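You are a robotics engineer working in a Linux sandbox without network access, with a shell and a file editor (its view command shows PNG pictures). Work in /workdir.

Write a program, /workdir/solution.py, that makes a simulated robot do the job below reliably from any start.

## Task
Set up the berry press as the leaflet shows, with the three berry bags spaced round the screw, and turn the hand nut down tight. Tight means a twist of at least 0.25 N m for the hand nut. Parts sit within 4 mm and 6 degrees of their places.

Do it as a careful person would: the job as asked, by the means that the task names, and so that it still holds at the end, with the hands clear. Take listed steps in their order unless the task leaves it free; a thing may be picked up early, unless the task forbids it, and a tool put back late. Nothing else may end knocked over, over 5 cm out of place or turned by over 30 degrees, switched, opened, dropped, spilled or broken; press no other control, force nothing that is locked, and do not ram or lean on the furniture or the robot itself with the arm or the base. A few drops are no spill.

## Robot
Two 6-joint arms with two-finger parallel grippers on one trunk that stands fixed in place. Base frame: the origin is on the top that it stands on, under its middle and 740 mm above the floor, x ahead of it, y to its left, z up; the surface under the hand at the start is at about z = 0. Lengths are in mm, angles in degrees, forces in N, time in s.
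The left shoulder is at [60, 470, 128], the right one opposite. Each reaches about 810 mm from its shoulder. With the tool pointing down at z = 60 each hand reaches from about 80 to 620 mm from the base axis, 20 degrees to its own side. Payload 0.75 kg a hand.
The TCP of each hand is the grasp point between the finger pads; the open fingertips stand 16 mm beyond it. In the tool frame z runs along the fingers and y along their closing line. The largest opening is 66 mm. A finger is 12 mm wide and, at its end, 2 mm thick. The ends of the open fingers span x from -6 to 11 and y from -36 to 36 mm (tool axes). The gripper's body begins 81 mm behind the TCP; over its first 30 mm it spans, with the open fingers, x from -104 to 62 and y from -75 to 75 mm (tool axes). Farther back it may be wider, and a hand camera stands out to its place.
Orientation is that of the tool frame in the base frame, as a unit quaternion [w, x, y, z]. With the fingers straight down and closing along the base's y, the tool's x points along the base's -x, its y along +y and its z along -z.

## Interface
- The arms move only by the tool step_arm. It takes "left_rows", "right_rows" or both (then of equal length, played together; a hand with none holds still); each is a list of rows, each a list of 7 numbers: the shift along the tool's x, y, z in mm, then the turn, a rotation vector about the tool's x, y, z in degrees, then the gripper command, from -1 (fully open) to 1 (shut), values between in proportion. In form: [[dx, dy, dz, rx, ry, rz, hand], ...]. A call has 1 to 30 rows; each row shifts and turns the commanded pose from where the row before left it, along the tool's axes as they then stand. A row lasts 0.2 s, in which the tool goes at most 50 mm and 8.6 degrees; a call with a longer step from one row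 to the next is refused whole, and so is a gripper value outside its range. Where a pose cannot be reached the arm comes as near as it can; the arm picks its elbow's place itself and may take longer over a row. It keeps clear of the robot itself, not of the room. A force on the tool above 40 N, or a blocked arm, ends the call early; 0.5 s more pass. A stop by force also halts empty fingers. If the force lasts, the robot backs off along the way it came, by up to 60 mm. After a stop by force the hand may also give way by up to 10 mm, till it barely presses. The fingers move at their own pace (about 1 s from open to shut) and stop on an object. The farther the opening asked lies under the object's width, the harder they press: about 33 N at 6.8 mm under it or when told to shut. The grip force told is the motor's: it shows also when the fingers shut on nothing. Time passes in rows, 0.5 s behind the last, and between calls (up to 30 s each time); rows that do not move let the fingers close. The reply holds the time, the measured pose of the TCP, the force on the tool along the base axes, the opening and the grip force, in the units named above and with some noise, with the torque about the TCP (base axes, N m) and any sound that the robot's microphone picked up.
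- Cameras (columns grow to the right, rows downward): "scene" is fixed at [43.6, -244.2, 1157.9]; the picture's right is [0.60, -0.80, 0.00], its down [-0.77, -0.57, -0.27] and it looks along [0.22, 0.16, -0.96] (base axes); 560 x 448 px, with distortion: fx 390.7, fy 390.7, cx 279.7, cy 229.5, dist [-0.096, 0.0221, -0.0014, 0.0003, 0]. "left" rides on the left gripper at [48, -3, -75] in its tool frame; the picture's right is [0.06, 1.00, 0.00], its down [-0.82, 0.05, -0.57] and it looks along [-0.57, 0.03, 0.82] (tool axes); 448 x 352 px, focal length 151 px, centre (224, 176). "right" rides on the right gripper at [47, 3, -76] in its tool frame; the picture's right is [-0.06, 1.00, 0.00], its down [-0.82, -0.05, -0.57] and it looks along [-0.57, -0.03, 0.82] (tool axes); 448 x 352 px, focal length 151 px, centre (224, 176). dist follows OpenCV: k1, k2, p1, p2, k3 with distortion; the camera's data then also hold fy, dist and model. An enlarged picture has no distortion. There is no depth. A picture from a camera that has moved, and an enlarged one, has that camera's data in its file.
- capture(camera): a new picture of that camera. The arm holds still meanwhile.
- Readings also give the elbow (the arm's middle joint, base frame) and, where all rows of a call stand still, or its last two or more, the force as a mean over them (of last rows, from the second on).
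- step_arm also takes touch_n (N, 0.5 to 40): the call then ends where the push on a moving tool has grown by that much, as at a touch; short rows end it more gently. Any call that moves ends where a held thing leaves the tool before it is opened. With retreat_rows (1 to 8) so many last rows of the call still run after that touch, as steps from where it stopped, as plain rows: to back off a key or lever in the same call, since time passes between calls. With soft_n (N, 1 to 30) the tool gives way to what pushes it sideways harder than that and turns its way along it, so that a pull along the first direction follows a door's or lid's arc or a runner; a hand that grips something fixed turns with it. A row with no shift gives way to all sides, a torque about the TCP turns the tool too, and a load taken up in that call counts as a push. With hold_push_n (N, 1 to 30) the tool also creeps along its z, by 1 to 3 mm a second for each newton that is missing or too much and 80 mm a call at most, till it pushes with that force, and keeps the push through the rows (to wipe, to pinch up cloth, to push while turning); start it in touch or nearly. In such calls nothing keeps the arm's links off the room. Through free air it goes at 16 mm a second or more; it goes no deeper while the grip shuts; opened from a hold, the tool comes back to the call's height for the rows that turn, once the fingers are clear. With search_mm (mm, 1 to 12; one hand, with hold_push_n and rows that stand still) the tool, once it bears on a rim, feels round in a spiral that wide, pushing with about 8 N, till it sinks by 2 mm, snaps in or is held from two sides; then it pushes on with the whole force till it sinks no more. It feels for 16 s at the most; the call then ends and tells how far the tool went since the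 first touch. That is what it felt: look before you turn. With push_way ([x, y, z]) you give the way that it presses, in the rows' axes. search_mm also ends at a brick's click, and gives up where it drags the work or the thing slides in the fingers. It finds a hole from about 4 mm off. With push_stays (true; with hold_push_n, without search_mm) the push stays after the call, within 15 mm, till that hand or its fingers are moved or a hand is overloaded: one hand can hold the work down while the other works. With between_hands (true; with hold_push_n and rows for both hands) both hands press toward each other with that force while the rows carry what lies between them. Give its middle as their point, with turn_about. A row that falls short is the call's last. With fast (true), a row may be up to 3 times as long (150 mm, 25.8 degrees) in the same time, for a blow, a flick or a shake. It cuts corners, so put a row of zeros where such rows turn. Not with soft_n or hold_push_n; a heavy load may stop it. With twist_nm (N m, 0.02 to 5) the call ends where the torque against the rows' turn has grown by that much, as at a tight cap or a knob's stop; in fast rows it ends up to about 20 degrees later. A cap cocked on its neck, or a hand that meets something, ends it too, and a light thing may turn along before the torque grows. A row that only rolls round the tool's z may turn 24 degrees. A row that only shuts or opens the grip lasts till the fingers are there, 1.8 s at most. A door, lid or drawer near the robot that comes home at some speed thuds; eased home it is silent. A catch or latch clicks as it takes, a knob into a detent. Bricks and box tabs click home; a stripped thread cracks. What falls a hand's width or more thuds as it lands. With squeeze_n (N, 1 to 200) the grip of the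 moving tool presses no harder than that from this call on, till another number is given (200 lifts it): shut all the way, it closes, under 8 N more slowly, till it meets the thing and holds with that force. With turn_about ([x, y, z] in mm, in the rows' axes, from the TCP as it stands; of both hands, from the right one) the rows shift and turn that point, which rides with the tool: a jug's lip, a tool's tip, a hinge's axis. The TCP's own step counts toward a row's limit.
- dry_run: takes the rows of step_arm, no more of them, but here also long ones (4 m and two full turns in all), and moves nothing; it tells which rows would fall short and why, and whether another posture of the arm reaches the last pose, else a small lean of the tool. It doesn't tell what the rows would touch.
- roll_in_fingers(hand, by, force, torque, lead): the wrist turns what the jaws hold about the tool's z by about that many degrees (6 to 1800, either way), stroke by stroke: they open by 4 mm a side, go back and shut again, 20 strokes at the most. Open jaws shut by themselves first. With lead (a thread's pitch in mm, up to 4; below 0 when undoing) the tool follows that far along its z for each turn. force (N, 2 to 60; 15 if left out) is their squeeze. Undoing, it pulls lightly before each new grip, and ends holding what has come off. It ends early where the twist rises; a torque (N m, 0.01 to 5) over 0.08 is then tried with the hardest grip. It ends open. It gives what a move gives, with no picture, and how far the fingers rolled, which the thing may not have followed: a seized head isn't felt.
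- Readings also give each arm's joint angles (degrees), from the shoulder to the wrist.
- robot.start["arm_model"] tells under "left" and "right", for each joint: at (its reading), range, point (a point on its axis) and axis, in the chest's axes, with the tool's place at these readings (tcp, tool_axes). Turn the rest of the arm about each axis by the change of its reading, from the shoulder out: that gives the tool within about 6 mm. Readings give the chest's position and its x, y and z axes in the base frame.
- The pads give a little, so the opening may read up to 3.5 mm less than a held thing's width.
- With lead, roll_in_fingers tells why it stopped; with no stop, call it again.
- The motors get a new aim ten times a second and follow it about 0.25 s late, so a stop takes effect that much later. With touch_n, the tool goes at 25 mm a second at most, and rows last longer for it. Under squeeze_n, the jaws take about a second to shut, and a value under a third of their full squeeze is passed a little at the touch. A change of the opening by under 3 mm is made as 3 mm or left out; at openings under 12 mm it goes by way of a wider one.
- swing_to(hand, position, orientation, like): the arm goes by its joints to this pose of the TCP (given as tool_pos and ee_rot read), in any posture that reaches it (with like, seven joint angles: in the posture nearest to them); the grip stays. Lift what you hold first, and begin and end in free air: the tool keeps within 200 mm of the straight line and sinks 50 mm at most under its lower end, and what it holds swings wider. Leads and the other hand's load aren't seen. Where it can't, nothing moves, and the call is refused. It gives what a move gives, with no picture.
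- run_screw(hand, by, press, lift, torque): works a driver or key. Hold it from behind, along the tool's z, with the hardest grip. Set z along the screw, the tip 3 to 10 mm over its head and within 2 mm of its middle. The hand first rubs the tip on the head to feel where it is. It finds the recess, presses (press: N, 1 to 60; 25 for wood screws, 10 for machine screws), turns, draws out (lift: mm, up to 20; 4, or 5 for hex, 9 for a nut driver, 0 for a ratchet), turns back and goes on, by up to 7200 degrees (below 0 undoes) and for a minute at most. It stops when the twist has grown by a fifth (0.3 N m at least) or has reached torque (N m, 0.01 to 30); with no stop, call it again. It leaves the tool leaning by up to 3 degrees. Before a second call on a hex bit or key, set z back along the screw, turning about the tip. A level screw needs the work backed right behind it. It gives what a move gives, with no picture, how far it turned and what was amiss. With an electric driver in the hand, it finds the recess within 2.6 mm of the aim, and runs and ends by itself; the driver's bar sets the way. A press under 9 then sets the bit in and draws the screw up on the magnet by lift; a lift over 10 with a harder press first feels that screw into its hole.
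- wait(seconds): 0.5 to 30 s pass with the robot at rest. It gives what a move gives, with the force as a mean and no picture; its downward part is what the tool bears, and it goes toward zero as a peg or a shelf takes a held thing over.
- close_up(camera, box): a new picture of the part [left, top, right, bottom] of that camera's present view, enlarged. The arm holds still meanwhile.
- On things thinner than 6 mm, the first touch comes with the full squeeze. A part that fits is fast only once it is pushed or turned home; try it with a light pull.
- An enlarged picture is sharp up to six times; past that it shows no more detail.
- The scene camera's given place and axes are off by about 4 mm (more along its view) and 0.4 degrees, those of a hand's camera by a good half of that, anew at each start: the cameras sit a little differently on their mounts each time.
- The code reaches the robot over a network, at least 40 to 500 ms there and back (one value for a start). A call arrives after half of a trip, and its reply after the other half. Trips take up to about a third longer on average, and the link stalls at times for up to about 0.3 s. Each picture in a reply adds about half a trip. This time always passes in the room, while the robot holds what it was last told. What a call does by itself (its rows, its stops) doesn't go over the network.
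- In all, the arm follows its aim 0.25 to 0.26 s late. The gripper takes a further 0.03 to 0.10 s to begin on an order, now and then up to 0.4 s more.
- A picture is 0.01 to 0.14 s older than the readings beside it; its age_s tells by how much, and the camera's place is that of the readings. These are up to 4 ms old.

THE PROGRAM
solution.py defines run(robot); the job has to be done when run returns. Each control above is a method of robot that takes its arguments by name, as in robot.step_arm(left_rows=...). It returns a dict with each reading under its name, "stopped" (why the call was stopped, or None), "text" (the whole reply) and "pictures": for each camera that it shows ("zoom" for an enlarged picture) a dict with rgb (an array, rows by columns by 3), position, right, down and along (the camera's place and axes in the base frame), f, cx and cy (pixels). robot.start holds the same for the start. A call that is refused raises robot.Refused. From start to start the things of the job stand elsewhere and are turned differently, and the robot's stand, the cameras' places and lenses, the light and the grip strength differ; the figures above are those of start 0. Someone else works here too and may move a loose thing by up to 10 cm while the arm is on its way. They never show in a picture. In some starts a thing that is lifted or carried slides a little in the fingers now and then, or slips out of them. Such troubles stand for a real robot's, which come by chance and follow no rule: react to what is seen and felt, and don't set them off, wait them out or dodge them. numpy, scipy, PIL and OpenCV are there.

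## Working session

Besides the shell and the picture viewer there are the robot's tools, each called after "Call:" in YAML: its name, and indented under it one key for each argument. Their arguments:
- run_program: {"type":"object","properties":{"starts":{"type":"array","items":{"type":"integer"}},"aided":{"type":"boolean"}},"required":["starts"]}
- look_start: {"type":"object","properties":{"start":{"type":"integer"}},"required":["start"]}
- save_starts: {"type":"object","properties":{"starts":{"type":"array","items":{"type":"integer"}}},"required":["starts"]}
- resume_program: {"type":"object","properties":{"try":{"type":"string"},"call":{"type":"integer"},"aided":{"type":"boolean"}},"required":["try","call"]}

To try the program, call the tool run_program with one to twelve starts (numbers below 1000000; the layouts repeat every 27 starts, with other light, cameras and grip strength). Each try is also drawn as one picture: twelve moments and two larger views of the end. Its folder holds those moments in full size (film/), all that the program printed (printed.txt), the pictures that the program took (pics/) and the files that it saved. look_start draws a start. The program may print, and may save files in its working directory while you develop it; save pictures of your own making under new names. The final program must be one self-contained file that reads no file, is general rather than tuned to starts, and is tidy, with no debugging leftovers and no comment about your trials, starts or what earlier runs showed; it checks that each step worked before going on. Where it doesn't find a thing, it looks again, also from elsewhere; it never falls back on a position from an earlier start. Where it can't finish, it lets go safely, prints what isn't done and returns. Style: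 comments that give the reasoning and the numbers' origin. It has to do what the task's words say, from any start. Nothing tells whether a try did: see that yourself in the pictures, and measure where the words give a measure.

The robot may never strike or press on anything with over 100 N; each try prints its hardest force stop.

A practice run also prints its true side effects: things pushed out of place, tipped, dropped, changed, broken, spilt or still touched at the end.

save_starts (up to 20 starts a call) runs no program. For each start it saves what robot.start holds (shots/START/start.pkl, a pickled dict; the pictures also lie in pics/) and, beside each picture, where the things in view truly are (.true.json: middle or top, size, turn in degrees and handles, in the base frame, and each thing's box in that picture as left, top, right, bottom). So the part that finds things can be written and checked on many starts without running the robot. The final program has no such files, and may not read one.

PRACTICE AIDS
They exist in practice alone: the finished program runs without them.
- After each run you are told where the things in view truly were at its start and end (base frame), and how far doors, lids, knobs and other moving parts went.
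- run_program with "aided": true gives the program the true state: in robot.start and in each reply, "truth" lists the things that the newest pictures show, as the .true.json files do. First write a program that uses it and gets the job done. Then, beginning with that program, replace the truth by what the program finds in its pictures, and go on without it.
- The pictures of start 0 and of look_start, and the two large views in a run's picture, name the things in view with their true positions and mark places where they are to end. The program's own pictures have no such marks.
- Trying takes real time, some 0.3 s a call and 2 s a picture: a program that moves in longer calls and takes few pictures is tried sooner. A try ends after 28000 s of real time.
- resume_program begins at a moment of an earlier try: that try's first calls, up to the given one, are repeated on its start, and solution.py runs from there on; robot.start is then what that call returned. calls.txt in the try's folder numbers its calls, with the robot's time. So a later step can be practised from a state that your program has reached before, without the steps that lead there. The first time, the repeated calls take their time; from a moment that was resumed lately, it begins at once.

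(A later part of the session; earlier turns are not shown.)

```bash
cd /workdir; cat src/c_vision.py src/g_survey.py
```

```text
# ---------------------------------------------------------------- seeing

def camera_pose(picture):
    pose = at(*picture['position'])
    left, _, right = np.linalg.svd(np.c_[picture['right'], picture['down'], picture['along']])
    pose[:3, :3] = left @ right
    return pose


def zoom_box(picture, pixel, half_width):
    """The box of the picture's own proportions round a pixel, within the sharp sixfold zoom."""
    size = np.array(picture['rgb'].shape[1::-1])
    half = np.clip(half_width / size[0], 1 / 12, 1 / 2) * size
    pixel = np.clip(pixel, half, size - half)
    return [int(round(value)) for value in (*(pixel - half), *(pixel + half))]


def edge_field(image, width):
    """Edge directions as (cos, sin) of twice their normal's angle, so that either contrast counts
    alike and an edge of a few grey levels nearly as much as a strong one. It is spread by `width`
    pixels, and what is the same all round (the wood's grain) is taken off."""
    gx, gy = (cv2.Sobel(image, -1, *order) / 8 for order in ((1, 0), (0, 1)))
    field = np.dstack([(gx * gx - gy * gy).sum(2), 2 * (gx * gy).sum(2)])
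    field /= (gx * gx + gy * gy).sum(2)[..., None] + 3.0 ** 2
    return cv2.GaussianBlur(field, (0, 0), width) - cv2.blur(field, (int(width * 12) | 1,) * 2)


class View:
    """An undistorted picture, its camera's pose, and the fingers that stand in it."""

    def __init__(self, picture, pose, fingers=()):
        self.rgb, self.f, self.pose, self.fingers = picture['rgb'], picture['f'], pose, fingers
        self.centre = np.array([picture['cx'], picture['cy']]) - 0.5    # in array indices
        self.size = np.array(self.rgb.shape[1::-1])

    def smooth(self):
        return cv2.GaussianBlur(self.rgb.astype(np.float32), (0, 0), 0.8)

    def local(self, points):
        return (points - self.pose[:3, 3]) @ self.pose[:3, :3]

    def project(self, points):
        local = self.local(points)
        return local[..., :2] / local[..., 2:].clip(min=1) * self.f + self.centre

    def sample(self, image, points):
        """The values of a picture of this view at rows of points."""
        return cv2.remap(image, np.float32(self.project(points)), None, cv2.INTER_LINEAR)

    def ray(self, pixel):
        return self.pose[:3, :3] @ np.r_[(pixel - self.centre) / self.f, 1]

    def shows(self, points, own=(), others=()):
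        """Which points are in the picture and not hidden. A part's own solids are shrunk, so that
        its surface counts as seen; others are swollen, so that their edges aren't taken for its."""
        pixels, eye = self.project(points), self.pose[:3, 3]
        seen = (pixels > 3).all(1) & (pixels < self.size - 4).all(1) & (self.local(points)[:, 2] > 15)
        for solids, swell in ((self.fingers, 1.5), (own, -0.5), (others, 0.8)):
            for solid in solids if seen.any() else ():
                rays, middle = unit(points[seen] - eye), solid.middle - eye
                if len(rays) and middle @ middle - (rays @ middle).max() ** 2 < (solid.radius + 2) ** 2:
                    seen[seen] = ~solid.hides(points[seen], eye, swell)
        return seen

    def outline(self, shape, pose, others=()):
        """A part's visible edge points, their pixels, and the edges' normals in the picture."""
        edges = shape.outline(carry(inv(pose), self.pose[:3, 3]))
        points, along = carry(pose, edges[:, :3]), edges[:, 3:] @ pose[:3, :3].T
        seen = self.shows(points, [solid.moved(pose) for solid in shape.solids], others)
        seen &= norm(np.cross(along, unit(points - self.pose[:3, 3])), axis=1) > 0.25   # not end on
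        pixels = self.project(points[seen])
        along = unit(self.project(points[seen] + 0.01 * along[seen]) - pixels)
        return points[seen], pixels, along[:, ::-1] * [1, -1]


def nearest_edges(image, pixels, normals, reach):
    """How far along each normal the likeliest edge lies, and its step in grey levels per pixel."""
    steps = np.arange(-np.ceil(reach) - 1, np.ceil(reach) + 1.1, 0.5)
    sideways = (normals[:, ::-1] * [1, -1])[:, None, None] * np.arange(-2, 3)[:, None]
    grid = (pixels[:, None, None] + normals[:, None, None] * steps[:, None, None] + sideways).astype(np.float32)
    profile = cv2.remap(image, grid.reshape(len(pixels), -1, 2), None, cv2.INTER_CUBIC, borderMode=cv2.BORDER_REPLICATE)
    profile = profile.reshape(len(pixels), len(steps), 5, 3).mean(2)
    slope = norm(profile[:, 2:] - profile[:, :-2], axis=2)
    before, here, after, steps = slope[:, :-2], slope[:, 1:-1], slope[:, 2:], steps[2:-2]
    merit = (here >= after) * (here > before) * np.sqrt(here) * np.exp(-(steps / reach) ** 2)
    best = np.arange(len(pixels)), merit.argmax(1)
    fraction = (before - after)[best] / np.minimum((before - 2 * here + after)[best], -1e-9)
    return steps[best[1]] + 0.25 * fraction.clip(-1, 1), here[best] * (merit[best] > 0)


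FAINT = 2.4     # grey levels per pixel: about what the table's grain and the cameras' noise give


def fit(shape, pose, views, spread, reaches=(4, 2.5, 1.5, 1), others=(), frame=None):
    """Moves a part till its edges lie on those in the pictures.

    `spread` tells how far it may be off in each of the six freedoms, along the axes of `frame`
    (the base's axes at the part, if left out); `reaches` how many mm to search in each round.
    Returns the pose, the share of visible edge points that were met, and their number."""
    frame = at(*pose[:3, 3]) if frame is None else frame
    rest, step, stiffness = inv(frame) @ pose, np.zeros(6), 1 / np.array(spread, float) ** 2
    views = [(view, view.smooth()) for view in views if len(view.outline(shape, pose, others)[0]) > 5]
    met = np.zeros(0)
    for reach in reaches:
        marks = []
        for view, image in views:
            points, pixels, normals = view.outline(shape, pose, others)
            if len(points):
                scale = view.f / np.median(view.local(points)[:, 2])       # pixels per mm
                span = max(reach * scale, 2.0)
                offset, slope = nearest_edges(image, pixels, normals, span)
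                marks.append((view, carry(inv(pose), points), pixels + normals * offset[:, None], normals,
                              slope / (slope + 3 * FAINT) * (slope > FAINT), span, scale))
        for _ in range(4):
            matrix, vector, met = np.diag(stiffness), step * stiffness, np.zeros(0)
            for view, points, targets, normals, trust, span, scale in marks:
                points = carry(pose, points)
                local = view.local(points)
                miss = ((view.project(points) - targets) * normals).sum(1)
                pull = np.c_[normals, -(normals * local[:, :2]).sum(1) / local[:, 2]] * view.f / local[:, 2:]
                pull = pull @ view.pose[:3, :3].T @ frame[:3, :3]
                slopes = np.c_[pull, np.cross(carry(inv(frame), points) - step[:3], pull) * DEG]
                weight = trust / (1 + (3.5 * miss / span) ** 2) ** 2
                matrix = matrix + slopes.T @ (slopes * weight[:, None])
                vector = vector + slopes.T @ (weight * miss)
                met = np.r_[met, (abs(miss) < max(1.0, 0.5 * scale)) & (trust > 0)]
            step = step - np.linalg.solve(matrix, vector)
            pose = frame @ from_step(step) @ rest
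    return pose, met.sum() / (len(met) + 5), len(met)


def slide(shape, poses, view, reach, others=()):
    """Swings each of several guesses about the camera, by up to `reach` mm, to where its outline
    matches the picture best. Returns them with the best match first."""
    eye, found = view.pose[:3, 3], []
    span = int(reach * view.f / max(view.local(poses[0][:3, 3])[2], 60)) + 1
    field = np.pad(edge_field(view.smooth(), max(1.5, span / 40)), ((span, span), (span, span), (0, 0)))
    for pose in poses:
        _, pixels, normals = view.outline(shape, pose, others)
        if len(pixels):
            match = np.zeros((2 * span + 1,) * 2, np.float32)
            for (u, v), (a, b) in zip(pixels.round().astype(int), normals):
                match += field[v:v + 2 * span + 1, u:u + 2 * span + 1] @ np.float32([a * a - b * b, 2 * a * b])
            shift = np.array(np.unravel_index(match.argmax(), match.shape))[::-1] - span
            swing = np.cross(unit(view.ray(pixels.mean(0))), unit(view.ray(pixels.mean(0) + shift))) / DEG
            found.append((match.max() / (len(pixels) + 10), at(*eye) @ from_step(np.r_[0, 0, 0, swing]) @ at(*-eye) @ pose))
    return [pose for _, pose in sorted(found, key=lambda pair: -pair[0])]


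def redness(rgb):
    """Near 1 on the red enamel, near 0 on wood: wood has green well above blue and near its red."""
    red, green, blue = np.moveaxis(rgb.astype(np.float32) + 4, -1, 0)
    return np.clip((np.log(red / green) - 1.0 * np.log(green / blue).clip(min=0) - 0.3) / 0.3, 0, 1)


def pinkness(rgb):
    """Near 1 on the bags: they have far more red than green, but about as much blue."""
    red, green, blue = np.moveaxis(np.log(rgb + 4.0), -1, 0)
    return (np.clip((0.2 - green + blue) / 0.15, 0, 1) * np.clip((red - green - 0.12) / 0.1, 0, 1)
            * np.clip((0.95 - red + blue) / 0.2, 0, 1))


def greyness(rgb):
    """Near 1 on bright steel and paper, under a warm or a cold light."""
    red, green, blue = np.moveaxis(np.log(rgb + 4.0), -1, 0)
    return (np.clip((0.6 - abs(red - blue)) / 0.2, 0, 1) * np.clip((0.25 - red + green) / 0.1, 0, 1)
            * np.clip((green - 4.1) / 0.3, 0, 1))


def turn_to_lugs(pose, views, others, span):
    """Turns the hoop, by up to `span`, to where its lugs shine: they have more blue than what lies beside them."""
    yaws = np.arange(-span, span + 0.1, 0.5)
    points = np.array([carry(pose @ rz(yaw), box((-94, -88, -81, 81, 88, 94), (-7, 0, 7), (HOOP_TOP,))) for yaw in yaws])
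    shine = 10 - abs(yaws) / span       # where no lug shows, it stays as it is
    for view in views:
        seen = view.shows(points.reshape(-1, 3), others=others).reshape(-1, 6, 3).all(2)
        blue = view.sample(view.smooth()[..., 2], points).reshape(-1, 6, 3)
        shine += (seen * (blue[..., 1] - blue[..., ::2].max(2) - 10).clip(0, 60)).sum(1)
    return pose @ rz(yaws[np.convolve(shine, np.ones(7), 'same').argmax()])


def match(kind, guess, views, spread, others, frame):
    """Fits a part from a guess that is within a few mm. Returns how sure that is, and the pose."""
    shape = SHAPES[kind]
    if kind == 'hoop':
        guess = turn_to_lugs(guess, views, others, 15)
    # A wide search may be caught by edges beside the part, a narrow one may not reach it.
    pose, share, count = max((fit(shape, guess, views, spread, reaches, others, frame) for reaches in ((5, 3, 2, 1.2, 0.8), (2, 1.5, 1.2, 0.8))),
                             key=lambda result: result[1])
    if kind == 'bag':       # too lumpy for its outline to be met closely
        points, colours = carry(pose, np.vstack([ring(17, z, 12) for z in (10, 25, 40)])), np.zeros((0, 3))
        for view in views:
            u, v = view.project(points[view.shows(points, others=others)]).round().astype(int).T
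            colours = np.vstack([colours, view.rgb[v, u]])
        share = (share + pinkness(colours).sum() / (len(colours) + 2)) / 2
    return share * min(1, count / 20), pose


def locate(thing, view, others, reach=14):
    """Where a thing at rest is, if within `reach` of where it was taken to be, and how sure that is."""
    eye, spread = view.pose[:3, 3], [4, 4, 2.5] + ([0.4, 0.4, 5] if lean(thing.pose) < 5 else [3, 3, 5])
    guesses = [thing.pose]
    for swung in slide(thing.shape, guesses, view, reach, others):
        ray = carry(swung, thing.shape.middle) - eye
        guesses.append(at(*eye + ray * (thing.middle[2] - eye[2]) / ray[2] - thing.middle) @ thing.pose)
    return max((match(thing.kind, guess, [view], spread, others, at(*carry(guess, thing.shape.middle))) for guess in guesses),
               key=lambda pair: pair[0])


def locate_astray(kind, seat, views, others):
    """Where a part is that has missed its seat, and how sure that is: beside it, on top of it, or askew."""
    guesses = [seat, at(z=16) @ seat] + [at(z=9) @ seat @ rz(side) @ ry(7) @ rz(-side) for side in range(0, 360, 60)]
    guesses = [locate(Thing(kind, guess), view, others, 18)[1] for guess in guesses for view in views[:2]]
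    spread = [6, 6, 4] + [1 if kind == 'bag' else 6] * 3
    return max((match(kind, guess, views, spread, others, at(*carry(guess, SHAPES[kind].middle))) for guess in guesses),
               key=lambda pair: pair[0], default=(0, seat))


def locate_held(thing, view, pad):
    """Where a thing in the fingers is, and how sure that is. The jaws fix only its place along their
    closing line: it may have slid in the plane between them, and swung about that line through `pad`."""
    # A bag's lumps tell nothing of a swing, and little else; the hoop may droop from its narrow wall.
    lumpy = thing.kind == 'bag'
    spread = [3, 0.7, 3, 3 if thing.kind == 'hoop' else 1, 1 if lumpy else 4, 1]
    field, found = edge_field(view.smooth(), 2.5), []
    shifts = box(range(-12, 13, 2), (0,), range(-8, 19, 2)) @ pad[:3, :3].T
    for swing in (0,) if lumpy else range(-32, 33, 4):
        pose = pad @ ry(swing) @ inv(pad) @ thing.pose
        points, _, normals = view.outline(thing.shape, pose)
        if len(points):
            a, b = normals.T
            merit = (view.sample(field, points + shifts[:, None]) * np.c_[a * a - b * b, 2 * a * b]).sum((1, 2))
            found.append((merit.max() / (len(points) + 10), at(*shifts[merit.argmax()]) @ pose))
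    guesses = [thing.pose] + [pose for _, pose in sorted(found, key=lambda pair: -pair[0])[:3]]
    fits = [match(thing.kind, guess, [view], spread, (), pad) for guess in guesses]
    # Mostly it has stayed as it was, so a fit that takes it far has to be clearly better.
    return max(fits, key=lambda pair: pair[0] - 0.008 * min(7, norm(to_step(inv(pad) @ pair[1] @ inv(thing.pose) @ pad))))


# ---------------------------------------------------------------- finding the parts

def features(view, solids):
    """Per pixel: what an edge there would mean if it were level (cos and sin of twice its bearing)
    or upright, how pink and how grey it is, and last how much the pixel counts."""
    image = view.smooth()
    gx, gy = (cv2.Sobel(image, -1, *order) / 8 for order in ((1, 0), (0, 1)))
    power = (gx * gx + gy * gy).sum(2)
    angle = np.arctan2(2 * (gx * gy).sum(2), (gx * gx - gy * gy).sum(2)) / 2
    u, v = np.meshgrid(*((np.arange(size) - centre) / view.f for size, centre in zip(view.size, view.centre)))
    rays = unit(np.dstack([u, v, np.ones_like(u)]) @ view.pose[:3, :3].T)
    # An edge in the picture stands for a plane through the camera; these are the planes' normals.
    x, y, z = np.moveaxis(unit(np.dstack([np.cos(angle), np.sin(angle), -u * np.cos(angle) - v * np.sin(angle)]) @ view.pose[:3, :3].T), 2, 0)
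    edges = np.dstack([(y * y - x * x) / (1 - z * z), -2 * x * y / (1 - z * z), 1 - 2 * z * z / (1.001 - rays[..., 2] ** 2)])
    edges = np.float32(edges * (power / (power + 3.0 ** 2))[..., None])
    edges = cv2.GaussianBlur(edges, (0, 0), 1.2) - cv2.blur(edges, (21, 21))
    pink, grey = pinkness(image), greyness(image)
    coarse = rays[2::4, 2::4]
    table = view.pose[:3, 3] + coarse * view.pose[2, 3] / (-coarse[..., 2:]).clip(min=0.05)
    seen = view.shows(table.reshape(-1, 3), others=solids).reshape(table.shape[:2])
    weight = cv2.resize(cv2.erode(np.float32(seen), np.ones((3, 3))), view.size) * (-rays[..., 2] - 0.3).clip(0, 0.5) * 2
    return np.float32(np.dstack([edges, pink, grey, np.ones_like(pink)]) * weight[..., None])


class Volume:
    """The features of many pictures, laid onto level planes over the table and averaged. A real edge
    falls on the same cell from all sides, so even a stave of the table's own colour stands out."""
    LEVELS = np.array([1, 8, 15, 23, 33, 45, 56, 67, 78, 90, 102, 108])
    CELL, CORNER, CELLS, RIM = 2, np.array([-130, -700]), (480, 700), 120

    def __init__(self, views, solids):
        sums = np.zeros((len(self.LEVELS), *self.CELLS, 6), np.float32)
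        for view in views:
            layers = features(view, solids)
            lens = np.array([[view.f, 0, view.centre[0]], [0, view.f, view.centre[1]], [0, 0, 1]]) @ inv(view.pose)[:3]
            for total, z in zip(sums, self.LEVELS):
                cells = np.array([[0, self.CELL, self.CORNER[0]], [self.CELL, 0, self.CORNER[1]], [0, 0, z], [0, 0, 1]])
                total += cv2.warpPerspective(layers, lens @ cells, self.CELLS[::-1], flags=cv2.INTER_LINEAR | cv2.WARP_INVERSE_MAP)
        self.layers = np.pad(np.moveaxis(sums[..., :5] / (sums[..., 5:] + 1.5), 3, 1), [(0, 0)] * 2 + [(self.RIM, self.RIM)] * 2)

    def match(self, shape, pose):
        """How well a part in this attitude fits, for every place on the table."""
        edges = shape.edges[::len(shape.edges) // 130 + 1]
        x, y, z = (edges[:, 3:] @ pose[:3, :3].T).T
        marks = [(point, layer, weight / len(edges)) for layer, weights in enumerate((x * x - y * y, 2 * x * y, z * z))
                 for point, weight in zip(edges[:, :3], weights) if abs(weight) > 0.3]
        score = np.zeros(self.CELLS, np.float32)
        for point, layer, weight in marks + [(tint[:3], int(tint[3]), tint[4]) for tint in shape.tints]:
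            point = carry(pose, point)
            i, j = (point[:2] / self.CELL).round().astype(int) + self.RIM
            cells = self.layers[abs(self.LEVELS - point[2]).argmin(), layer, i:i + self.CELLS[0], j:j + self.CELLS[1]]
            cv2.scaleAdd(cells, weight, score, score)
        return score

    def peaks(self, kind, attitudes, count, others):
        """The likeliest poses that other things leave room for, with their scores."""
        best, which = np.zeros(self.CELLS, np.float32), np.zeros(self.CELLS, int)
        for k, attitude in enumerate(attitudes):
            score = self.match(SHAPES[kind], attitude)
            which[score > best] = k
            best = np.maximum(best, score)
        cells = np.argwhere((best == cv2.dilate(best, np.ones((9, 9)))) & (best > 0))
        peaks = ((best[i, j], at(*self.CORNER + [i * self.CELL, j * self.CELL]) @ attitudes[which[i, j]])
                 for i, j in cells[np.argsort(-best[tuple(cells.T)])[:100]])
        return list(itertools.islice((peak for peak in peaks if possible(Thing(kind, peak[1]), others)), count))


def turns(period, step, attitude=np.eye(4)):
    return [rz(yaw) @ attitude for yaw in np.arange(-period / 2, period / 2, step)]


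# Big and plain things first: what has been found is no longer mistaken for something else.
ATTITUDES = {'leaflet': turns(50, 2.5), 'rack': turns(180, 4), 'plate': turns(1, 1), 'ram': turns(1, 1),
             'hoop': turns(180, 6), 'nut': turns(90, 7.5), 'bag': turns(1, 1), 'stave': turns(180, 10)}
# A stave may also lie flat, on edge, or with its tenon up on another one; a bag on its side.
FALLEN = {'stave': [turns(360, 7.5, at(z=z) @ tip @ at(z=-54))
                    for z, tip in ((7, ry(90)), (16.5, rx(90)), (18, ry(77)), (25, ry(69)))],
          'bag': [turns(180, 30, at(z=21.8) @ ry(90) @ at(z=-25))]}
ON_TABLE, ANYHOW = [6, 6, 1, 0.2, 0.2, 6], [6, 6, 4, 6, 6, 6]
TABLE = Solid(box((-110, 770), (-590, 690), (-50, 300)))
SURE, DOUBTFUL = 0.62, 0.36     # real parts meet 0.7 to 0.95 of their edge points, the wood's grain 0.2 to 0.45


def solids_of(things):
    return [solid for thing in things for solid in thing.solids]


def possible(thing, others):
    """Whether a thing could be there: on the table, and not in the room that another takes up."""
    for other in others:
        for a, b in ((thing, other), (other, thing)) if norm(thing.middle - other.middle) < 300 else ():
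            points = carry(a.pose, a.shape.edges[:, :3])
            if np.any([solid.distance(points) < -2 for solid in b.solids], 0).mean() > 0.03:
                return False
    return TABLE.distance(thing.pose[:3, 3]) < 0 and all(solid.distance(thing.middle) > 0 for solid in POST + BASES)


def weigh(kind, score, pose, views, others):
    """Fits a guess in the pictures that show it best. Returns how sure it is, and the thing."""
    shape, solids = SHAPES[kind], solids_of(others) + POST + BASES
    if not possible(Thing(kind, pose), others):
        return 0.0, None
    middle = carry(pose, shape.middle)
    near = sorted((view for view in views if view.shows(middle[None])[0]), key=lambda view: norm(view.pose[:3, 3] - middle))[:9]
    near.sort(key=lambda view: -len(view.outline(shape, pose, solids)[0]) * view.f / norm(view.pose[:3, 3] - middle))
    if kind == 'hoop':
        pose = turn_to_lugs(pose, near, solids, 90)
    pose = fit(shape, pose, near[:5], ON_TABLE if lean(pose) < 5 else ANYHOW, (4, 3, 2, 1.5), solids, at(*middle))[0]
    # Far from the pan the calibration leaves a millimetre or two, so each picture may shift it that much.
    shares, counts = np.array([fit(shape, pose, [view], [0.5] * 3 + [0.1] * 3, (2, 1.5), solids)[1:] for view in near[:5]] + [(0, 1)]).T
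    share = (shares * (counts + 5)).sum() / (counts.sum() + 4)
    # The lumpy bags and the leaflet are told by their colour: they score over 1.1, all else under 0.9.
    return {'bag': 0.6 * score, 'leaflet': 0.65 * score}.get(kind, share), Thing(kind, pose)


def identify(views, known, wanted):
    """Finds so many things of each kind. Also returns the places that need a closer look."""
    found, doubts = [], []
    for fallen in (False, True):
        if len(found) == sum(wanted.values()):
            break
        # The leaflet isn't masked, as it stands behind the others.
        volume = Volume(views, solids_of(thing for thing in known + found if thing.kind != 'leaflet') + POST + BASES)
        for kind in ATTITUDES:
            missing = wanted[kind] - sum(thing.kind == kind for thing in found)
            if not missing:
                continue
            peaks = [peak for attitudes in [ATTITUDES[kind]] + FALLEN.get(kind, []) * fallen
                     for peak in volume.peaks(kind, attitudes, missing + (4 if kind == 'stave' else 1), known + found)]
            queue = [(weigh(kind, *peak, views, known + found)[0], peak) for peak in peaks]
            while missing and queue:
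                # Each find may hide or explain the next, so the best is weighed again in its turn.
                queue.sort(key=lambda entry: entry[0])
                before, peak = queue.pop()
                sureness, thing = weigh(kind, *peak, views, known + found)
                if queue and sureness < min(before, queue[-1][0]) - 0.02:
                    queue.append((sureness, peak))
                elif sureness > SURE:
                    found.append(thing)
                    missing -= 1
                    if lean(thing.pose) > 5 or sureness < 0.68:
                        doubts.append((1, thing.middle))
                    log('  found', kind, '%.2f %.2f' % (peak[0], sureness), thing.middle, 'lean %.0f' % lean(thing.pose)) if lean(thing.pose) > 5 or sureness < 0.7 else 0  #DBG
                elif sureness > DOUBTFUL and fallen:
                    doubts.append((sureness, thing.middle))
    return found, [place for _, place in sorted(doubts, key=lambda doubt: -doubt[0])]


TOUR = [('back', 75), ('back', 20), ('back', -10), ('far', 5), ('far', 35), ('far', 60),
        ('near', 95), ('near', 70), ('near', 45), ('near', 22), ('near', 2), ('near', -17)]
TILES = [[x, y, x + 190, y + 149] for x, y in ((38, 0), (220, 0), (129, 95))]      # beside and between the fingers


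def tour(arm, shift=0):
    """Pictures of this arm's half of the table from all round."""
    views = []
    for kind, inward in TOUR:
        if go_looking(arm, overlook(arm.side, kind, inward + shift)):
            views += [arm.look_box(tile) for tile in TILES]
    return views


def closer_looks(arm, point):
    """Up to three pictures of a place, from near by and from different sides."""
    postures, views = [q for _, q in sighting_postures(arm, point, 400)], []
    sides = np.array([unit(carry(forward(arm.shoulder, q), arm.mount[:3, 3]) - point) for q in postures])
    merit = np.array([-abs(q - arm.q).max() / 1000 for q in postures])
    apart = np.full(len(postures), 0.6)
    for _ in range(min(3, len(postures))):
        best = (merit + apart).argmax()
        apart = np.minimum(apart, norm(sides - sides[best], axis=1))
        if go_looking(arm, postures[best]):
            views.append(arm.look(point, 110))
    return views
```

```bash
cd /workdir; cat src/h_plan.py src/e_world.py
```

```text
# ---------------------------------------------------------------- grips and places

PAD = np.array([3, 0, 9.0])     # the middle of the fingertips' faces, in the tool frame
HOVER = 55                      # so far above a grip the fingertips clear the part, and the camera sees it


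class Grip:
    """A way to hold a part: the tool's pose in the part's frame. With no tilt the fingers point down
    the part's z; with a tilt they lean toward `azimuth`, and above 0 the camera is then underneath."""

    def __init__(self, point, azimuth, tilt, width, cost=0.0, room=2.0):
        self.pose = at(*point) @ rz(azimuth) @ ry(180 - tilt) @ at(*-PAD)
        self.width, self.cost, self.room = width, cost + abs(tilt) / 10 + (tilt < 0), room
        self.opening, self.release = min(width + 17, OPEN), np.clip(width + 10, 13, OPEN)
        self.name = (np.round(point).tolist(), azimuth, tilt)  #DBG


STEEP, FLAT = (0, 10, 20, 30, -10, -20, -30), (45, 60, 75, 90, -45, -60, -75, -90)
GRIPS = {
    # Tilted, so that the screw comes up through the hub beside the gripper's body.
    'plate': [Grip((0, 0, 13.5), 0, tilt, 25, abs(tilt - 42) / 8) for tilt in (35, 42, 50, 57)],
    'bag': [Grip((0, 0, 31), 0, tilt, 43) for tilt in STEEP + (45, -45)] + [Grip((0, 0, 26), 0, tilt, 43) for tilt in (60, 90)],
    # By the wide faces, high enough to keep the inner finger above the bags. One that lies flat shows
    # only its narrow faces, and the fingertips must stay off the table. Lower down where the top is hemmed in.
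    'stave': [Grip((0, 0, 79), 90, tilt, 14) for tilt in STEEP] + [Grip((0, 0, 79), 0, tilt, 33, 6) for tilt in (0, 25, -25)]
             + [Grip((0, 0, z), 90, tilt, 14, cost) for tilt in FLAT for z, cost in ((79, 0), (52, 4))]
             + [Grip((-4.5 * np.sign(tilt), 0, z), 0, tilt, 33, cost) for tilt in FLAT for z, cost in ((72, 1), (50, 5))],
    # By the wall, where the inner finger comes between two tenons; best with a lug on the camera's side.
    'hoop': [Grip(carry(rz(angle), [74.1, 0, 11.5]), angle + side, tilt, 4.2, 2 * (angle * side < 0), -0.5)
             for angle in (-72, -36, 36, 72) for side in (-90, 90) for tilt in (0, 10, 20, -10, -20)],
    'ram': [Grip((0, 0, 46), 0, tilt, 38) for tilt in STEEP + (40, 50)],
    'nut': [Grip((0, 0, 17), 0, tilt, 58) for tilt in (0, 7, 14, 21, 28, 40)]}
# The turns about its z that leave a part the same.
TWINS = {'plate': turns(360, 15), 'bag': turns(360, 15), 'stave': turns(360, 180), 'hoop': turns(360, 180),
         'ram': turns(360, 15), 'nut': turns(360, 90)}


class Seat:
    """Where a part is to go: its pose, how far it slides in after the first touch, and the points
    (in its own axes) that it passes on the way there. From the last of them the camera looks."""

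    def __init__(self, kind, pose, depth=0.0, ways=((0, 0, 30),), in_press=True):
        self.kind, self.pose, self.depth, self.in_press = kind, pose, depth, in_press
        self.ways = [at(*pose[:3, :3] @ way) for way in ways]
        self.twins = turns(360, 15) if kind == 'nut' or not in_press else TWINS[kind]
        # All the shifts from the seat that the hand has to reach; the nut's include its strokes.
        self.shifts = self.ways + [at(z=z) for z in np.linspace(max(ways[-1][2], HOVER), 0, 4)]
        if kind == 'nut' and in_press:
            self.shifts += [pose @ at(z=-14) @ rz(angle) @ inv(pose) for angle in (0, -35, -70, -105)]
            self.shifts.append(at(z=HOVER + 14) @ self.shifts[-1])


def seats(kind, pan):
    """The places that the leaflet shows. Bags and staves come in from outside, so the arm need not reach
    over their neighbours. A bag's middle is 35.5 mm out: 1 mm off the plate's hub, 3 mm off the staves."""
    if kind == 'bag':
        return [Seat(kind, pan @ rz(120 * k) @ at(35.5, 0, PAN_TOP + PLATE_TOP), 0, [(25, 0, 60), (4, 0, 22)]) for k in range(3)]
    if kind == 'stave':
        return [Seat(kind, pan @ rz(36 * k) @ at(SOCKET_RADIUS, 0, SOCKET_FLOOR), PAN_TOP - SOCKET_FLOOR, [(28, 0, 55), (0, 0, 32)])
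                for k in range(10)]
    if kind == 'hoop':
        return [Seat(kind, pan @ at(z=SOCKET_FLOOR + STAVE_SHOULDER) @ rz(90), STAVE_TOP - STAVE_SHOULDER, [(0, 0, 70), (0, 0, 34)])]
    z = {'plate': PAN_TOP, 'ram': PAN_TOP + PLATE_TOP + BAG_TOP, 'nut': SCREW_TOP - 2.6}[kind]     # the nut: on the screw's tip
    return [Seat(kind, pan @ at(z=z), SCREW_TOP - z, [(0, 0, SCREW_TOP - z + 22)])]


def space_among(arm, things, but=None, gap=OPEN, load=()):
    return Space(arm, solids_of(thing for thing in things if thing is not but) + walls(things), gap, load)


def strain(space, tools, least):
    """What it costs to pass these tool poses: infinite if one is out of reach or nearly touches
    something, and more the tighter it gets or the nearer the arm comes to being stretched."""
    postures = []
    for tool in tools:
        postures.append(inverse(space.shoulder, tool))
        if not allowed(postures[-1]) or abs(postures[-1] - postures[-2:][0]).max() > 55:
            return np.inf
    room = 12.0
    for q in postures:
        room = space.clearance(q, room)
        if room < least:
            return np.inf
    postures = np.array(postures)
    margin = np.minimum(postures - LOWEST, HIGHEST - postures).min(0)
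    crowding = max(0, 25 - min(space.elbow_room(tool) for tool in tools))
    return ((12 - room) / 4) ** 2 + (crowding / 8) ** 2 + (((20 - margin).clip(min=0) / 12) ** 2).sum() + abs(postures[:, 5]).max() / 300


class Move:
    """One arm takes a thing, with one grip, to a seat. `start` and `end` are the thing's poses."""

    def __init__(self, cost, arm, thing, grip, start, seat, end):
        self.cost, self.arm, self.thing, self.grip = cost, arm, thing, grip
        self.start, self.seat, self.end = start, seat, end
        self.passing = False        # whether the thing is to go on from that seat


class Planner:
    """Finds the easiest moves while nothing on the table changes. It shuns the tool poses that have failed."""

    def __init__(self, arms, things, failures=()):
        self.arms, self.things, self.failures, self.memory = arms, things, failures, {}
        self.limit = np.inf     # the most that one move may cost

    def _easiest(self, arm, grip, where, but, gap, poses, shifts):
        if (arm, grip, where) not in self.memory:
            if (arm, but, gap) not in self.memory:
                self.memory[arm, but, gap] = space_among(arm, self.things, but, gap)
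            costs = [strain(self.memory[arm, but, gap], [shift @ pose @ grip.pose for shift in shifts], grip.room)
                     + 8 * sum(who is arm and norm(to_step(inv(tool) @ pose @ grip.pose)) < 22 for who, tool in self.failures)
                     for pose in poses]
            self.memory[arm, grip, where] = min(costs), poses[np.argmin(costs)]
        return self.memory[arm, grip, where]

    def taking(self, arm, grip, thing, but=None):
        return self._easiest(arm, grip, thing, but or thing, grip.opening, [thing.pose @ twin for twin in TWINS[thing.kind]],
                             [at(z=z) for z in (HOVER, 0, 18, 36)])

    def putting(self, arm, grip, seat, but):
        return self._easiest(arm, grip, seat, None if seat.in_press else but, grip.release,
                             [seat.pose @ twin for twin in seat.twins], seat.shifts)

    def direct(self, things, seats, but=None):
        """The easiest move of one of the things to one of the seats, or None."""
        best = None
        for grip in sorted(GRIPS[seats[0].kind], key=lambda grip: grip.cost):
            for arm, thing in itertools.product(self.arms, things):
                if best and grip.cost > best.cost:
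                    return best
                first, start = self.taking(arm, grip, thing, but)
                for seat in seats if first < np.inf else ():
                    second, end = self.putting(arm, grip, seat, but or thing)
                    if grip.cost + first + second < (best.cost if best else self.limit):
                        best = Move(grip.cost + first + second, arm, thing, grip, start, seat, end)
        return best

    def spots(self, thing):
        """Free places on the table, the roomiest in the arms' common reach first."""
        grid = np.mgrid[130:500:30, -420:421:30, 20:21].reshape(3, -1).T
        solids = solids_of(other for other in self.things if other is not thing) + POST + BASES
        room = np.min([solid.distance(grid) for solid in solids], 0) - norm(np.vstack([s.corners[:, :2] for s in thing.shape.solids]), axis=1).max()
        reach = np.max([norm(grid[:, :2] - arm.shoulder[:2, 3], axis=1) for arm in self.arms], 0)
        order = np.argsort(reach.clip(min=480) - 2 * room.clip(max=60))
        return [Seat(thing.kind, at(*grid[k, :2]), in_press=False) for k in order if room[k] > 18]

    def relay(self, things, seats, stops):
        """The first of two moves, by way of one of the stops, for the other arm or another grip to go on from."""
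        best = None
        for stop in stops:
            first = self.direct(things, [stop])
            second = first and self.direct([Thing(stop.kind, first.end)], seats, first.thing)
            if second and (not best or first.cost + second.cost < best.cost):
                best, first.cost, first.passing = first, first.cost + second.cost, True
        return best

    def choose(self, things, passing, seats):
        """The next move for a step, or None. Two easy moves are better than an awkward one."""
        things = [thing for thing in things if possible(Thing(thing.kind, at(z=8) @ thing.pose), set(self.things) - {thing})]
        for self.limit in (22, 35, np.inf):
            move = self._next_move(things, passing, seats)
            if move:
                return move
        return None

    def _next_move(self, things, passing, seats):
        """Fallen staves go first, as they need much room beside their socket. Then the hardest seat is
        served, while its neighbours are still empty; if need be, by way of another socket or the table."""
        fallen = [thing for thing in things if lean(thing.pose) > 5]
        moves = [self.direct(things, [seat]) for seat in seats]
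        hard, easy = ([seat for seat, move in zip(seats, moves) if (move is None) == none] for none in (True, False))
        move = hard and self.direct(passing, hard)
        move = move or (fallen and self.direct(fallen, seats))
        if not move and hard and easy and seats[0].kind == 'stave':
            move = self.relay(things, hard, easy)
        if not move and hard and things:
            move = self.relay(things, hard, self.spots(things[0])[:12])
        return move or max((move for move in moves if move), key=lambda move: move.cost, default=None)


# ---------------------------------------------------------------- keeping clear

def octagon(width, top):
    return carry(rz(22.5), np.vstack([ring(width / 2 / np.cos(22.5 * DEG), z, 8) for z in (0, top)]))


# The camera post between the arms, and each arm's base plate, column, shoulder and wiring box.
POST = [Solid(octagon(110, 110)), Solid(np.vstack([box((-45, 30), (-30, 30), (100,)), box((-150, 30), (-30, 30), (900,))]))]
BASES = [Solid(corners + [*shoulder[:2, 3], 0]) for shoulder in SHOULDER.values()
         for corners in (octagon(203, 7), octagon(134, 82), octagon(116, 150), box((-200, -60), (-65, 65), (0, 70)))]


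def walls(things=()):
    """The room's walls may begin just behind the table, and 140 mm beyond its sides."""
    sides = [max([640] + [sign * thing.middle[1] + 160 for thing in things]) for sign in (-1, 1)]
    return [Solid(box(xs, ys, (0, 900))) for xs, ys in (((755, 900), (-900, 900)), ((-300, 900), (-sides[0], -1000)),
                                                       ((-300, 900), (sides[1], 1000)))]


def parked_arm(side):
    x, y = SHOULDER[side][:2, 3]
    return Solid(box((x - 250, x + 170), (y - 90, y + 90), (240, 560)))


class Space:
    """The room that one arm has, with its fingers at some opening and perhaps a load (points in
    the tool frame) between them."""

    def __init__(self, arm, solids, gap=OPEN, load=()):
        self.shoulder, self.solids = arm.shoulder, list(solids) + POST + BASES + [parked_arm(OTHER[arm.side])]
        self.balls = np.vstack([gripper_balls(gap), np.c_[np.reshape(load, (-1, 3)), np.zeros(len(load))]])
        self.middles = np.array([solid.middle for solid in self.solids])
        self.radii = np.array([solid.radius for solid in self.solids])

    def elbow_room(self, tool):
        """The robot lets its gripper come no nearer to its own base than 175 to 200 mm, as dry runs tell."""
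        return norm(carry(tool, [0, 0, -90]) - [*self.shoulder[:2, 3], 60]) - 180

    def clearance(self, q, enough=40.0):
        """The least distance from the table and the solids, up to `enough`."""
        elbow, wrist, tool = links(self.shoulder, q)
        forearm = elbow[:3, 3] + (wrist - elbow)[:3, 3] * np.linspace(0, 1, 7)[:, None]
        points = np.vstack([carry(tool, self.balls[:, :3]), forearm])
        radii = np.r_[self.balls[:, 3], np.full(7, 42.0)]
        least = min(enough, (points[:, 2] - radii).min(), max(self.elbow_room(tool), 3))
        apart = np.sqrt(((points ** 2).sum(1)[:, None] - 2 * points @ self.middles.T + (self.middles ** 2).sum(1)).clip(min=0))
        apart -= radii[:, None] + self.radii
        for k in np.flatnonzero(apart.min(0) < least):
            near = apart[:, k] < least
            if near.any():
                least = min(least, np.maximum(self.solids[k].distance(points[near]) - radii[near], apart[near, k]).min())
        return least

    def free(self, q, margin):
        return allowed(q) and self.clearance(q, margin) >= margin

    def way_out(self, q, margin):
        """Postures that lift the tool straight up out of a tight place, as far as that gains room."""
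        way, tool, room, useful = [q], forward(self.shoulder, q), self.clearance(q, margin), 1
        while room < margin - 1 and len(way) < 12:
            q = inverse(self.shoulder, at(z=12 * len(way)) @ tool)
            new = self.clearance(q, margin)
            if not allowed(q) or abs(q - way[-1]).max() > 15 or new < room - 1.5:
                break
            way.append(q)
            if new > room + 1:
                room, useful = new, len(way)
        return way[:useful]

    def route(self, start, goal):
        """Joint angles that lead from start to goal, with as wide a margin as can be had."""
        for margin in (28, 18, 10):
            out, back = self.way_out(start, margin), self.way_out(goal, margin)
            between = self.connect(out[-1], back[-1], margin)
            if between is not None:
                return out[1:] + between + back[::-1]
        raise Trouble('no free way for the arm')

    def connect(self, start, goal, margin):
        """The postures between start and goal: none, those of a lifted arm, or those of two random
        trees that grow till they meet. Near either end, the room that there is there will do."""
        ends = [(forward(self.shoulder, q)[:3, 3], min(margin, self.clearance(q) - 3)) for q in (start, goal)]
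        chance, sweep = np.random.default_rng(0), np.array([1, 1, 1, 0.5, 0.5, 0.25])

        def passable(a, b):
            count = int(abs((b - a) * sweep).max() / 1.5) + 1
            for q in a + (b - a) * chance.permutation(np.arange(1, count + 1) / count)[:, None]:
                place = forward(self.shoulder, q)[:3, 3]
                need = min(margin, *(room + 0.25 * norm(place - end) for end, room in ends))
                if self.clearance(q, need) < need or not (allowed(q) or abs(q - start).max() < 8):
                    return False
            return True

        def lifted(q, by):
            return np.r_[q[0], max(q[1] - by, min(q[1], -45)), q[2:]]

        detours = [[]] + [[lifted((start + goal) / 2, by)] for by in (8, 16)]
        detours += [[lifted(start, a), lifted(goal, b)] for a, b in sorted(itertools.product((0, 8, 18, 35), repeat=2), key=sum)[1:]]
        for detour in detours:
            path = [start, *detour, goal]
            if all(passable(a, b) for a, b in zip(path, path[1:])):
                return detour
        trees = [[start]], [[goal]]     # each node is kept as the whole way to it
        for k in range(1500):
            own, other = trees[k % 2], trees[1 - k % 2]
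            target = chance.uniform(np.minimum(start, goal) - 50, np.maximum(start, goal) + 50)
            way = min(own, key=lambda way: norm((way[-1] - target) * sweep))
            node = way[-1] + (target - way[-1]) * min(1, chance.uniform(4, 30) / norm((target - way[-1]) * sweep))
            if passable(way[-1], node):
                own.append(way + [node])
                back = min(other, key=lambda way: norm((way[-1] - node) * sweep))
                if passable(node, back[-1]):
                    path = (own[-1] + back[::-1])[::1 - 2 * (k % 2)]
                    for i in range(len(path)):      # cut the corners that can be cut
                        while i + 2 < len(path) and passable(path[i], path[i + 2]):
                            del path[i + 1]
                    return path[1:-1]
        return None
```

```bash
cd /workdir; grep -n "" runs/047_start5/log.txt | tail -150 | cut -c1-220
```

```text
249:[481 909 869]   gap 13.0 33.2 [ 0.52 -0.79  0.31]
250:[484 916 877]   in hand 0.94 [-0.33 -0.02  0.34 -0.58 -0.02 -0.04] T[ 5  0 -1]
251:[486 919 880]   in hand 0.93 [ 0.01  0.02  0.01 -0.03  0.03 -0.04] T[ 5  0 -1]
252:[487 919 881]   pan 0.69 34 [ 0.08  0.35 -0.43]
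253:[489 924 885]     miss [ 0.12 -1.03  9.74]
254:[490 926 888]     miss [-0.14 -0.89  9.55]
255:[491 929 890]     miss [ 0.16 -0.32 10.03]
256:[492 931 893]   entry [-0.26  0.55 -8.79]
257:[493 933 897]   seated [ 0.17 -0.16  1.05]
258:[496 936 903]   found 0.91 [ 0.95 -0.21  1.41  0.09 -0.12 -0.08] T[ 5  1 -2]
259:[496 936 903] CHECKPOINT 14 496
260:[496 936 903] MOVE hoop [ 296. -311.    7.] right ([60.0, -44.0, 12.0], -126, 0) 0 11.9 False
261:[499 947 912]   found 0.81 [-0.33 -0.68 -0.02 -0.08  0.19 -0.08] T[5 0 1]
262:[501 951 915]     miss [0.72 0.78 1.21]
263:[502 952 916]   gap 2.5 33.5 [0.31 0.45 0.52]
264:[505 958 924]   in hand 0.79 [-1.41 -0.22  0.63 -0.03 -1.58 -0.47] T[ 3 -1  2] tilt 1/2
265:[507 961 928]   in hand 0.84 [-0.01  0.01  0.15  0.22  1.07  0.14] T[3 0 1] tilt 2/1
266:[508 961 929]   pan 0.64 68 [ 0.   -0.19  0.13]
267:[510 967 934]     miss [ 0.47 -0.27  4.26]
268:[511 968 936]   entry [-0.36  0.06 -9.19]
269:[512 970 939]   seated [-0.26 -0.26 -1.52]
270:[515 973 944]   found 0.82 [-0.34 -0.05 -0.14 -0.18  0.15  0.65] T[5 0 0]
271:[515 973 944] CHECKPOINT 15 515
272:[515 973 944] MOVE ram [ 545. -197.   30.] right ([0, 0, 46], 0, 20) 0 2.0 False
273:[517 979 949]   found 0.93 [ 0.29  1.38 -1.93  0.04 -0.13  0.02] 
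274:[519 983 952]     miss [ 1.06 -0.46  0.18]
275:[520 985 955]   gap 37.2 32.9 [ 0.94 -0.51 -2.66]
276:[523 991 965]   in hand 0.93 [ 0.49  0.9  -0.79 -0.22 -0.28  0.06] 
277:[525 993 968]   in hand 0.93 [ 0.    0.   -0.03  0.01 -0.01 -0.01] 
278:[526 993 969]   pan 0.00 0 [ 0. -0.  0.]
279:[528 999 975]     miss [ 0.86 -0.02  3.02]
280:[529 1001 977]     miss [ 0.25 -0.51  1.76]
281:[530 1003 981]   entry [ -1.52   0.82 -12.13]
282:[531 1006 990]   seated [-0.86  0.88  0.37]
283:[534 1010 996]   found 0.93 [ 0.53 -0.13  0.27 -0.02 -0.16 -0.  ] 
284:[534 1010 996] CHECKPOINT 16 534
285:[534 1010 996] MOVE nut [ 124. -109.   11.] left ([0, 0, 17], 0, 21) 0 4.2 False
286:[537 1020 1005]   found 0.88 [-0.58 -0.73  1.04  0.03  0.15  0.12] 
287:[539 1024 1008]     miss [ 0.15 -0.13 -1.07]
288:[540 1026 1010]   gap 57.4 33.0 [ 0.95 -1.3  -0.95]
289:[543 1034 1021]   in hand 0.91 [-0.89  0.   -0.26 -0.07 -0.43 -0.11] 
290:[545 1036 1024]   in hand 0.92 [-0.01 -0.01  0.02  0.04  0.03 -0.01] 
291:[546 1036 1025]   pan 0.00 0 [ 0. -0.  0.]
292:[548 1042 1030]     miss [-1.14  0.38  5.22]
293:[549 1044 1033]     miss [-0.82  0.63  4.53]
294:[550 1047 1035]     miss [ 0.34 -0.    7.22]
295:[551 1049 1039]   entry [ 0.12 -0.37 -1.99]
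296:[553 1055 1063]   tug [ 0.04 -0.19  0.11] [-8.4, 10.5, -8.5] None
297:[554 1056 1067]   seated [-0.8  -0.2   0.33]
298:[557 1059 1072]   found 0.87 [-0.25 -0.08 -0.13 -0.03  0.08  0.22] 
299:[557 1059 1072] CHECKPOINT 17 557
300:[559 1064 1076]   found 0.91 [-0.32 -0.26 -0.29  0.05  0.13  0.53] 
301:[561 1068 1079]     miss [-0.42 -0.55 -2.4 ]
302:[562 1070 1083]   gap 57.4 33.0 [-0.48  0.37 -2.41]
303:[566 1079 1104]   found 0.92 [-0.42  0.17  0.07  0.07 -0.02 -0.46] 
304:[567 1082 1108]   gap 57.4 33.0 [-0.83  0.09 -0.65]
305:[568 1085 1118]   stop the left arm was stopped: stopped in row 6 (left hand): the torque grew by the amount asked; the commanded pose is now the measured one
306:[569 1086 1122]     wrench 0.02 57.4
307:[570 1088 1127]     wrench 0.02 57.4
308:[571 1089 1132]     wrench -0.01 57.4
309:[572 1091 1137]     wrench -0.02 57.4
310:[573 1092 1142]     wrench 0.01 57.4
311:[574 1094 1148]     wrench -0.00 57.4
312:[575 1096 1153]     wrench -0.02 57.4
313:[576 1097 1157]     wrench -0.02 57.4
314:[577 1099 1162]     wrench 0.02 57.4
315:[578 1100 1168]     wrench -0.04 57.4
316:[581 1103 1173]   found 0.87 [-0.4  -0.09 -0.14  0.02  0.05 -0.55] 
317:[582 1105 1177]   gap 57.4 32.7 [-0.26 -0.05 11.28]
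318:[586 1111 1192]   found 0.86 [-0.29 -0.03  0.04  0.12  0.04 -0.24] 
319:[587 1114 1195]   gap 57.4 32.7 [-0.48 -0.98  7.12]
320:[592 1126 1227]   found 0.90 [-0.42 -0.02  0.47  0.07 -0.01  0.98] 
321:[593 1129 1232]   gap 57.4 33.2 [-1.05  0.3  12.61]
322:[597 1140 1255]   found 0.89 [-0.48 -0.2   0.14 -0.03 -0.02  0.89] 
323:[598 1142 1260]   gap 57.4 32.2 [-0.52  0.19 13.47]
324:[602 1154 1287]   found 0.91 [-0.13 -0.09  0.08  0.01 -0.01  0.58] 
325:[603 1157 1291]   gap 57.4 32.9 [-0.77  0.41 11.81]
326:[607 1168 1319]   found 0.92 [-0.37 -0.21 -0.22  0.05  0.05  0.64] 
327:[608 1171 1324]   gap 57.4 32.7 [-0.67  0.   12.94]
328:[612 1183 1354]   found 0.92 [-0.33 -0.09  0.2   0.02 -0.    0.4 ] 
329:[613 1186 1359]   gap 57.4 32.3 [-0.77  0.3  12.14]
330:[617 1198 1392]   found 0.88 [-0.32  0.01 -0.16 -0.01  0.07  0.14] 
331:[618 1200 1396]   gap 57.4 33.2 [-1.39  0.19 12.12]
332:[622 1211 1423]   found 0.89 [-0.21 -0.14  0.2   0.03  0.03  0.42] 
333:[623 1214 1428]   gap 57.4 32.7 [-1.25  0.2  13.1 ]
334:[627 1226 1456]   found 0.91 [-0.38 -0.22  0.14 -0.02  0.05  0.41] 
335:[628 1228 1460]   gap 57.4 32.6 [-1.17  0.33 12.96]
336:[632 1241 1488]   found 0.91 [-0.42 -0.1  -0.24 -0.03  0.07  0.57] 
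337:[633 1243 1493]   gap 57.4 33.6 [-0.77  0.29 13.01]
338:[637 1255 1520]   found 0.92 [-0.31 -0.05  0.25  0.02  0.02  0.09] 
339:[638 1258 1524]   gap 57.4 32.4 [-0.49  0.21 12.07]
340:[642 1269 1550]   found 0.90 [-0.44  0.1  -0.18  0.08 -0.   -0.02] 
341:[643 1271 1555]   gap 57.4 33.1 [-0.55  0.29 13.43]
342:[647 1282 1579]   found 0.90 [-0.3  -0.15  0.04  0.1  -0.02 -0.27] 
343:[648 1284 1583]   gap 57.4 32.7 [ 0.51  0.11 13.1 ]
344:[652 1294 1604]   found 0.93 [-0.25 -0.27  0.02 -0.1  -0.01 -1.44] 
345:[653 1297 1609]   gap 57.4 32.4 [-1.08  0.25 12.17]
346:[657 1307 1629]   found 0.91 [-0.31 -0.16 -0.    0.1  -0.01 -0.37] 
347:[658 1309 1633]   gap 57.4 32.7 [-0.97  0.12 12.27]
348:[662 1321 1661]   found 0.90 [-0.28 -0.13  0.    0.03  0.01 -0.12] 
349:[663 1324 1665]   gap 57.4 32.5 [-0.    0.21 12.74]
350:[667 1335 1691]   found 0.91 [-0.26  0.07 -0.07  0.08  0.01 -0.47] 
351:[668 1338 1695]   gap 57.4 32.7 [ 0.35 -0.08 12.72]
352:[672 1349 1723]   found 0.91 [-0.32 -0.03  0.18  0.09  0.   -0.76] 
353:[673 1352 1727]   gap 57.4 33.1 [-0.97  0.23 13.45]
354:[677 1363 1756]   found 0.91 [-0.22 -0.07  0.12 -0.03 -0.02 -0.71] 
355:[678 1366 1761]   gap 57.4 32.9 [-0.78  0.05 12.93]
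356:[682 1377 1792]   found 0.89 [-0.3  -0.08 -0.26  0.02 -0.01 -0.61] 
357:[683 1380 1797]   gap 57.4 33.3 [-0.6   0.14 12.99]
358:[687 1391 1824]   found 0.91 [-0.15 -0.14  0.02  0.05  0.04 -0.49] 
359:[688 1394 1829]   gap 57.4 32.5 [-0.88 -0.08 12.56]
360:[692 1406 1858]   found 0.91 [-0.18 -0.27  0.    0.07  0.08 -0.31] 
361:[693 1409 1863]   gap 57.4 33.2 [-0.47  0.11 12.16]
362:[697 1421 1894]   found 0.89 [-0.39 -0.1   0.12  0.11 -0.01 -0.15] 
363:[698 1424 1899]   gap 57.4 32.7 [-0.6   0.08 12.04]
364:[699 1430 1918]   stop the left arm was stopped: stopped in row 17 (left hand): the held thing left the tool; the commanded pose is now the measured one
365:[700 1431 1920]     wrench -0.11 0.0
366:[703 1437 1926]   found 0.56 [-0.78 -0.27  0.7   0.08 -0.03 -0.72] 
367:[704 1440 1929]   gap 0.0 23.5 [-0.72  0.36 14.24]
368:[704 1440 1929] MISHAP the fingers shut to 0 mm on the nut
369:[710 1453 1943]   found 0.59 [-0.22 -0.32 -0.53 -0.19  0.03  0.49] 
370:[712 1457 1945]     miss [-1.01 -0.97 -0.76]
371:[713 1459 1951]   gap 41.9 32.3 [-3.56  2.4  -1.53]
372:[713 1459 1951] MISHAP the fingers shut to 42 mm on the nut
373:[719 1472 1963]   found 0.52 [ 0.2  -2.15 -0.22 -0.09 -0.03 -0.31] 
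374:[721 1476 1966]     miss [-0.24  0.13 -1.94]
375:[722 1478 1972]   gap 41.2 33.0 [-1.48  1.04 -2.33]
376:[722 1478 1972] MISHAP the fingers shut to 41 mm on the nut
377:[728 1492 1988]   found 0.55 [ 0.05 -2.29  0.56 -0.05  0.04 -0.39] 
378:[730 1496 1990]     miss [-0.03 -1.28 -1.69]
379:[731 1497 1994]   gap 33.8 33.1 [ 1.33 -1.8  -0.02]
380:[731 1497 1994] MISHAP the fingers shut to 34 mm on the nut
381:[737 1511 2009]   found 0.48 [ 0.19 -2.3  -0.05  0.02  0.02 -2.04] 
382:[737 1511 2009] MISHAP the nut is not seen where it should be
383:[743 1524 2019]   found 0.53 [ 0.4  -2.33 -0.35 -0.03 -0.02 -1.68] 
384:[745 1528 2021]     miss [-0.57 -0.68 -0.92]
385:[746 1530 2026]   gap 33.8 33.3 [ 1.22 -2.15  0.45]
386:[746 1530 2026] MISHAP the fingers shut to 34 mm on the nut
387:[752 1543 2040]   found 0.49 [ 0.19 -2.46  0.11 -0.04 -0.   -2.09] 
388:[752 1543 2040] MISHAP the nut is not seen where it should be
389:[758 1556 2050]   found 0.50 [ 0.31 -2.36  0.08  0.02 -0.02  1.06] 
390:[760 1560 2052]     miss [-0.47 -1.27  0.47]
391:[761 1562 2056]   gap 33.8 32.7 [ 1.24 -2.07  0.09]
392:[761 1562 2056] MISHAP the fingers shut to 34 mm on the nut
393:[767 1575 2070]   found 0.48 [ 0.23 -2.24  0.13  0.01  0.02  1.38] 
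394:[767 1575 2070] MISHAP the nut is not seen where it should be
395:[773 1589 2080]   found 0.49 [ 0.27 -2.51 -0.14 -0.01 -0.05 -1.59] 
396:[773 1589 2080] MISHAP the nut is not seen where it should be
397:[777 1598 2086] GAVE UP too much has gone wrong
398:[778 1598 2087] END False 11
```

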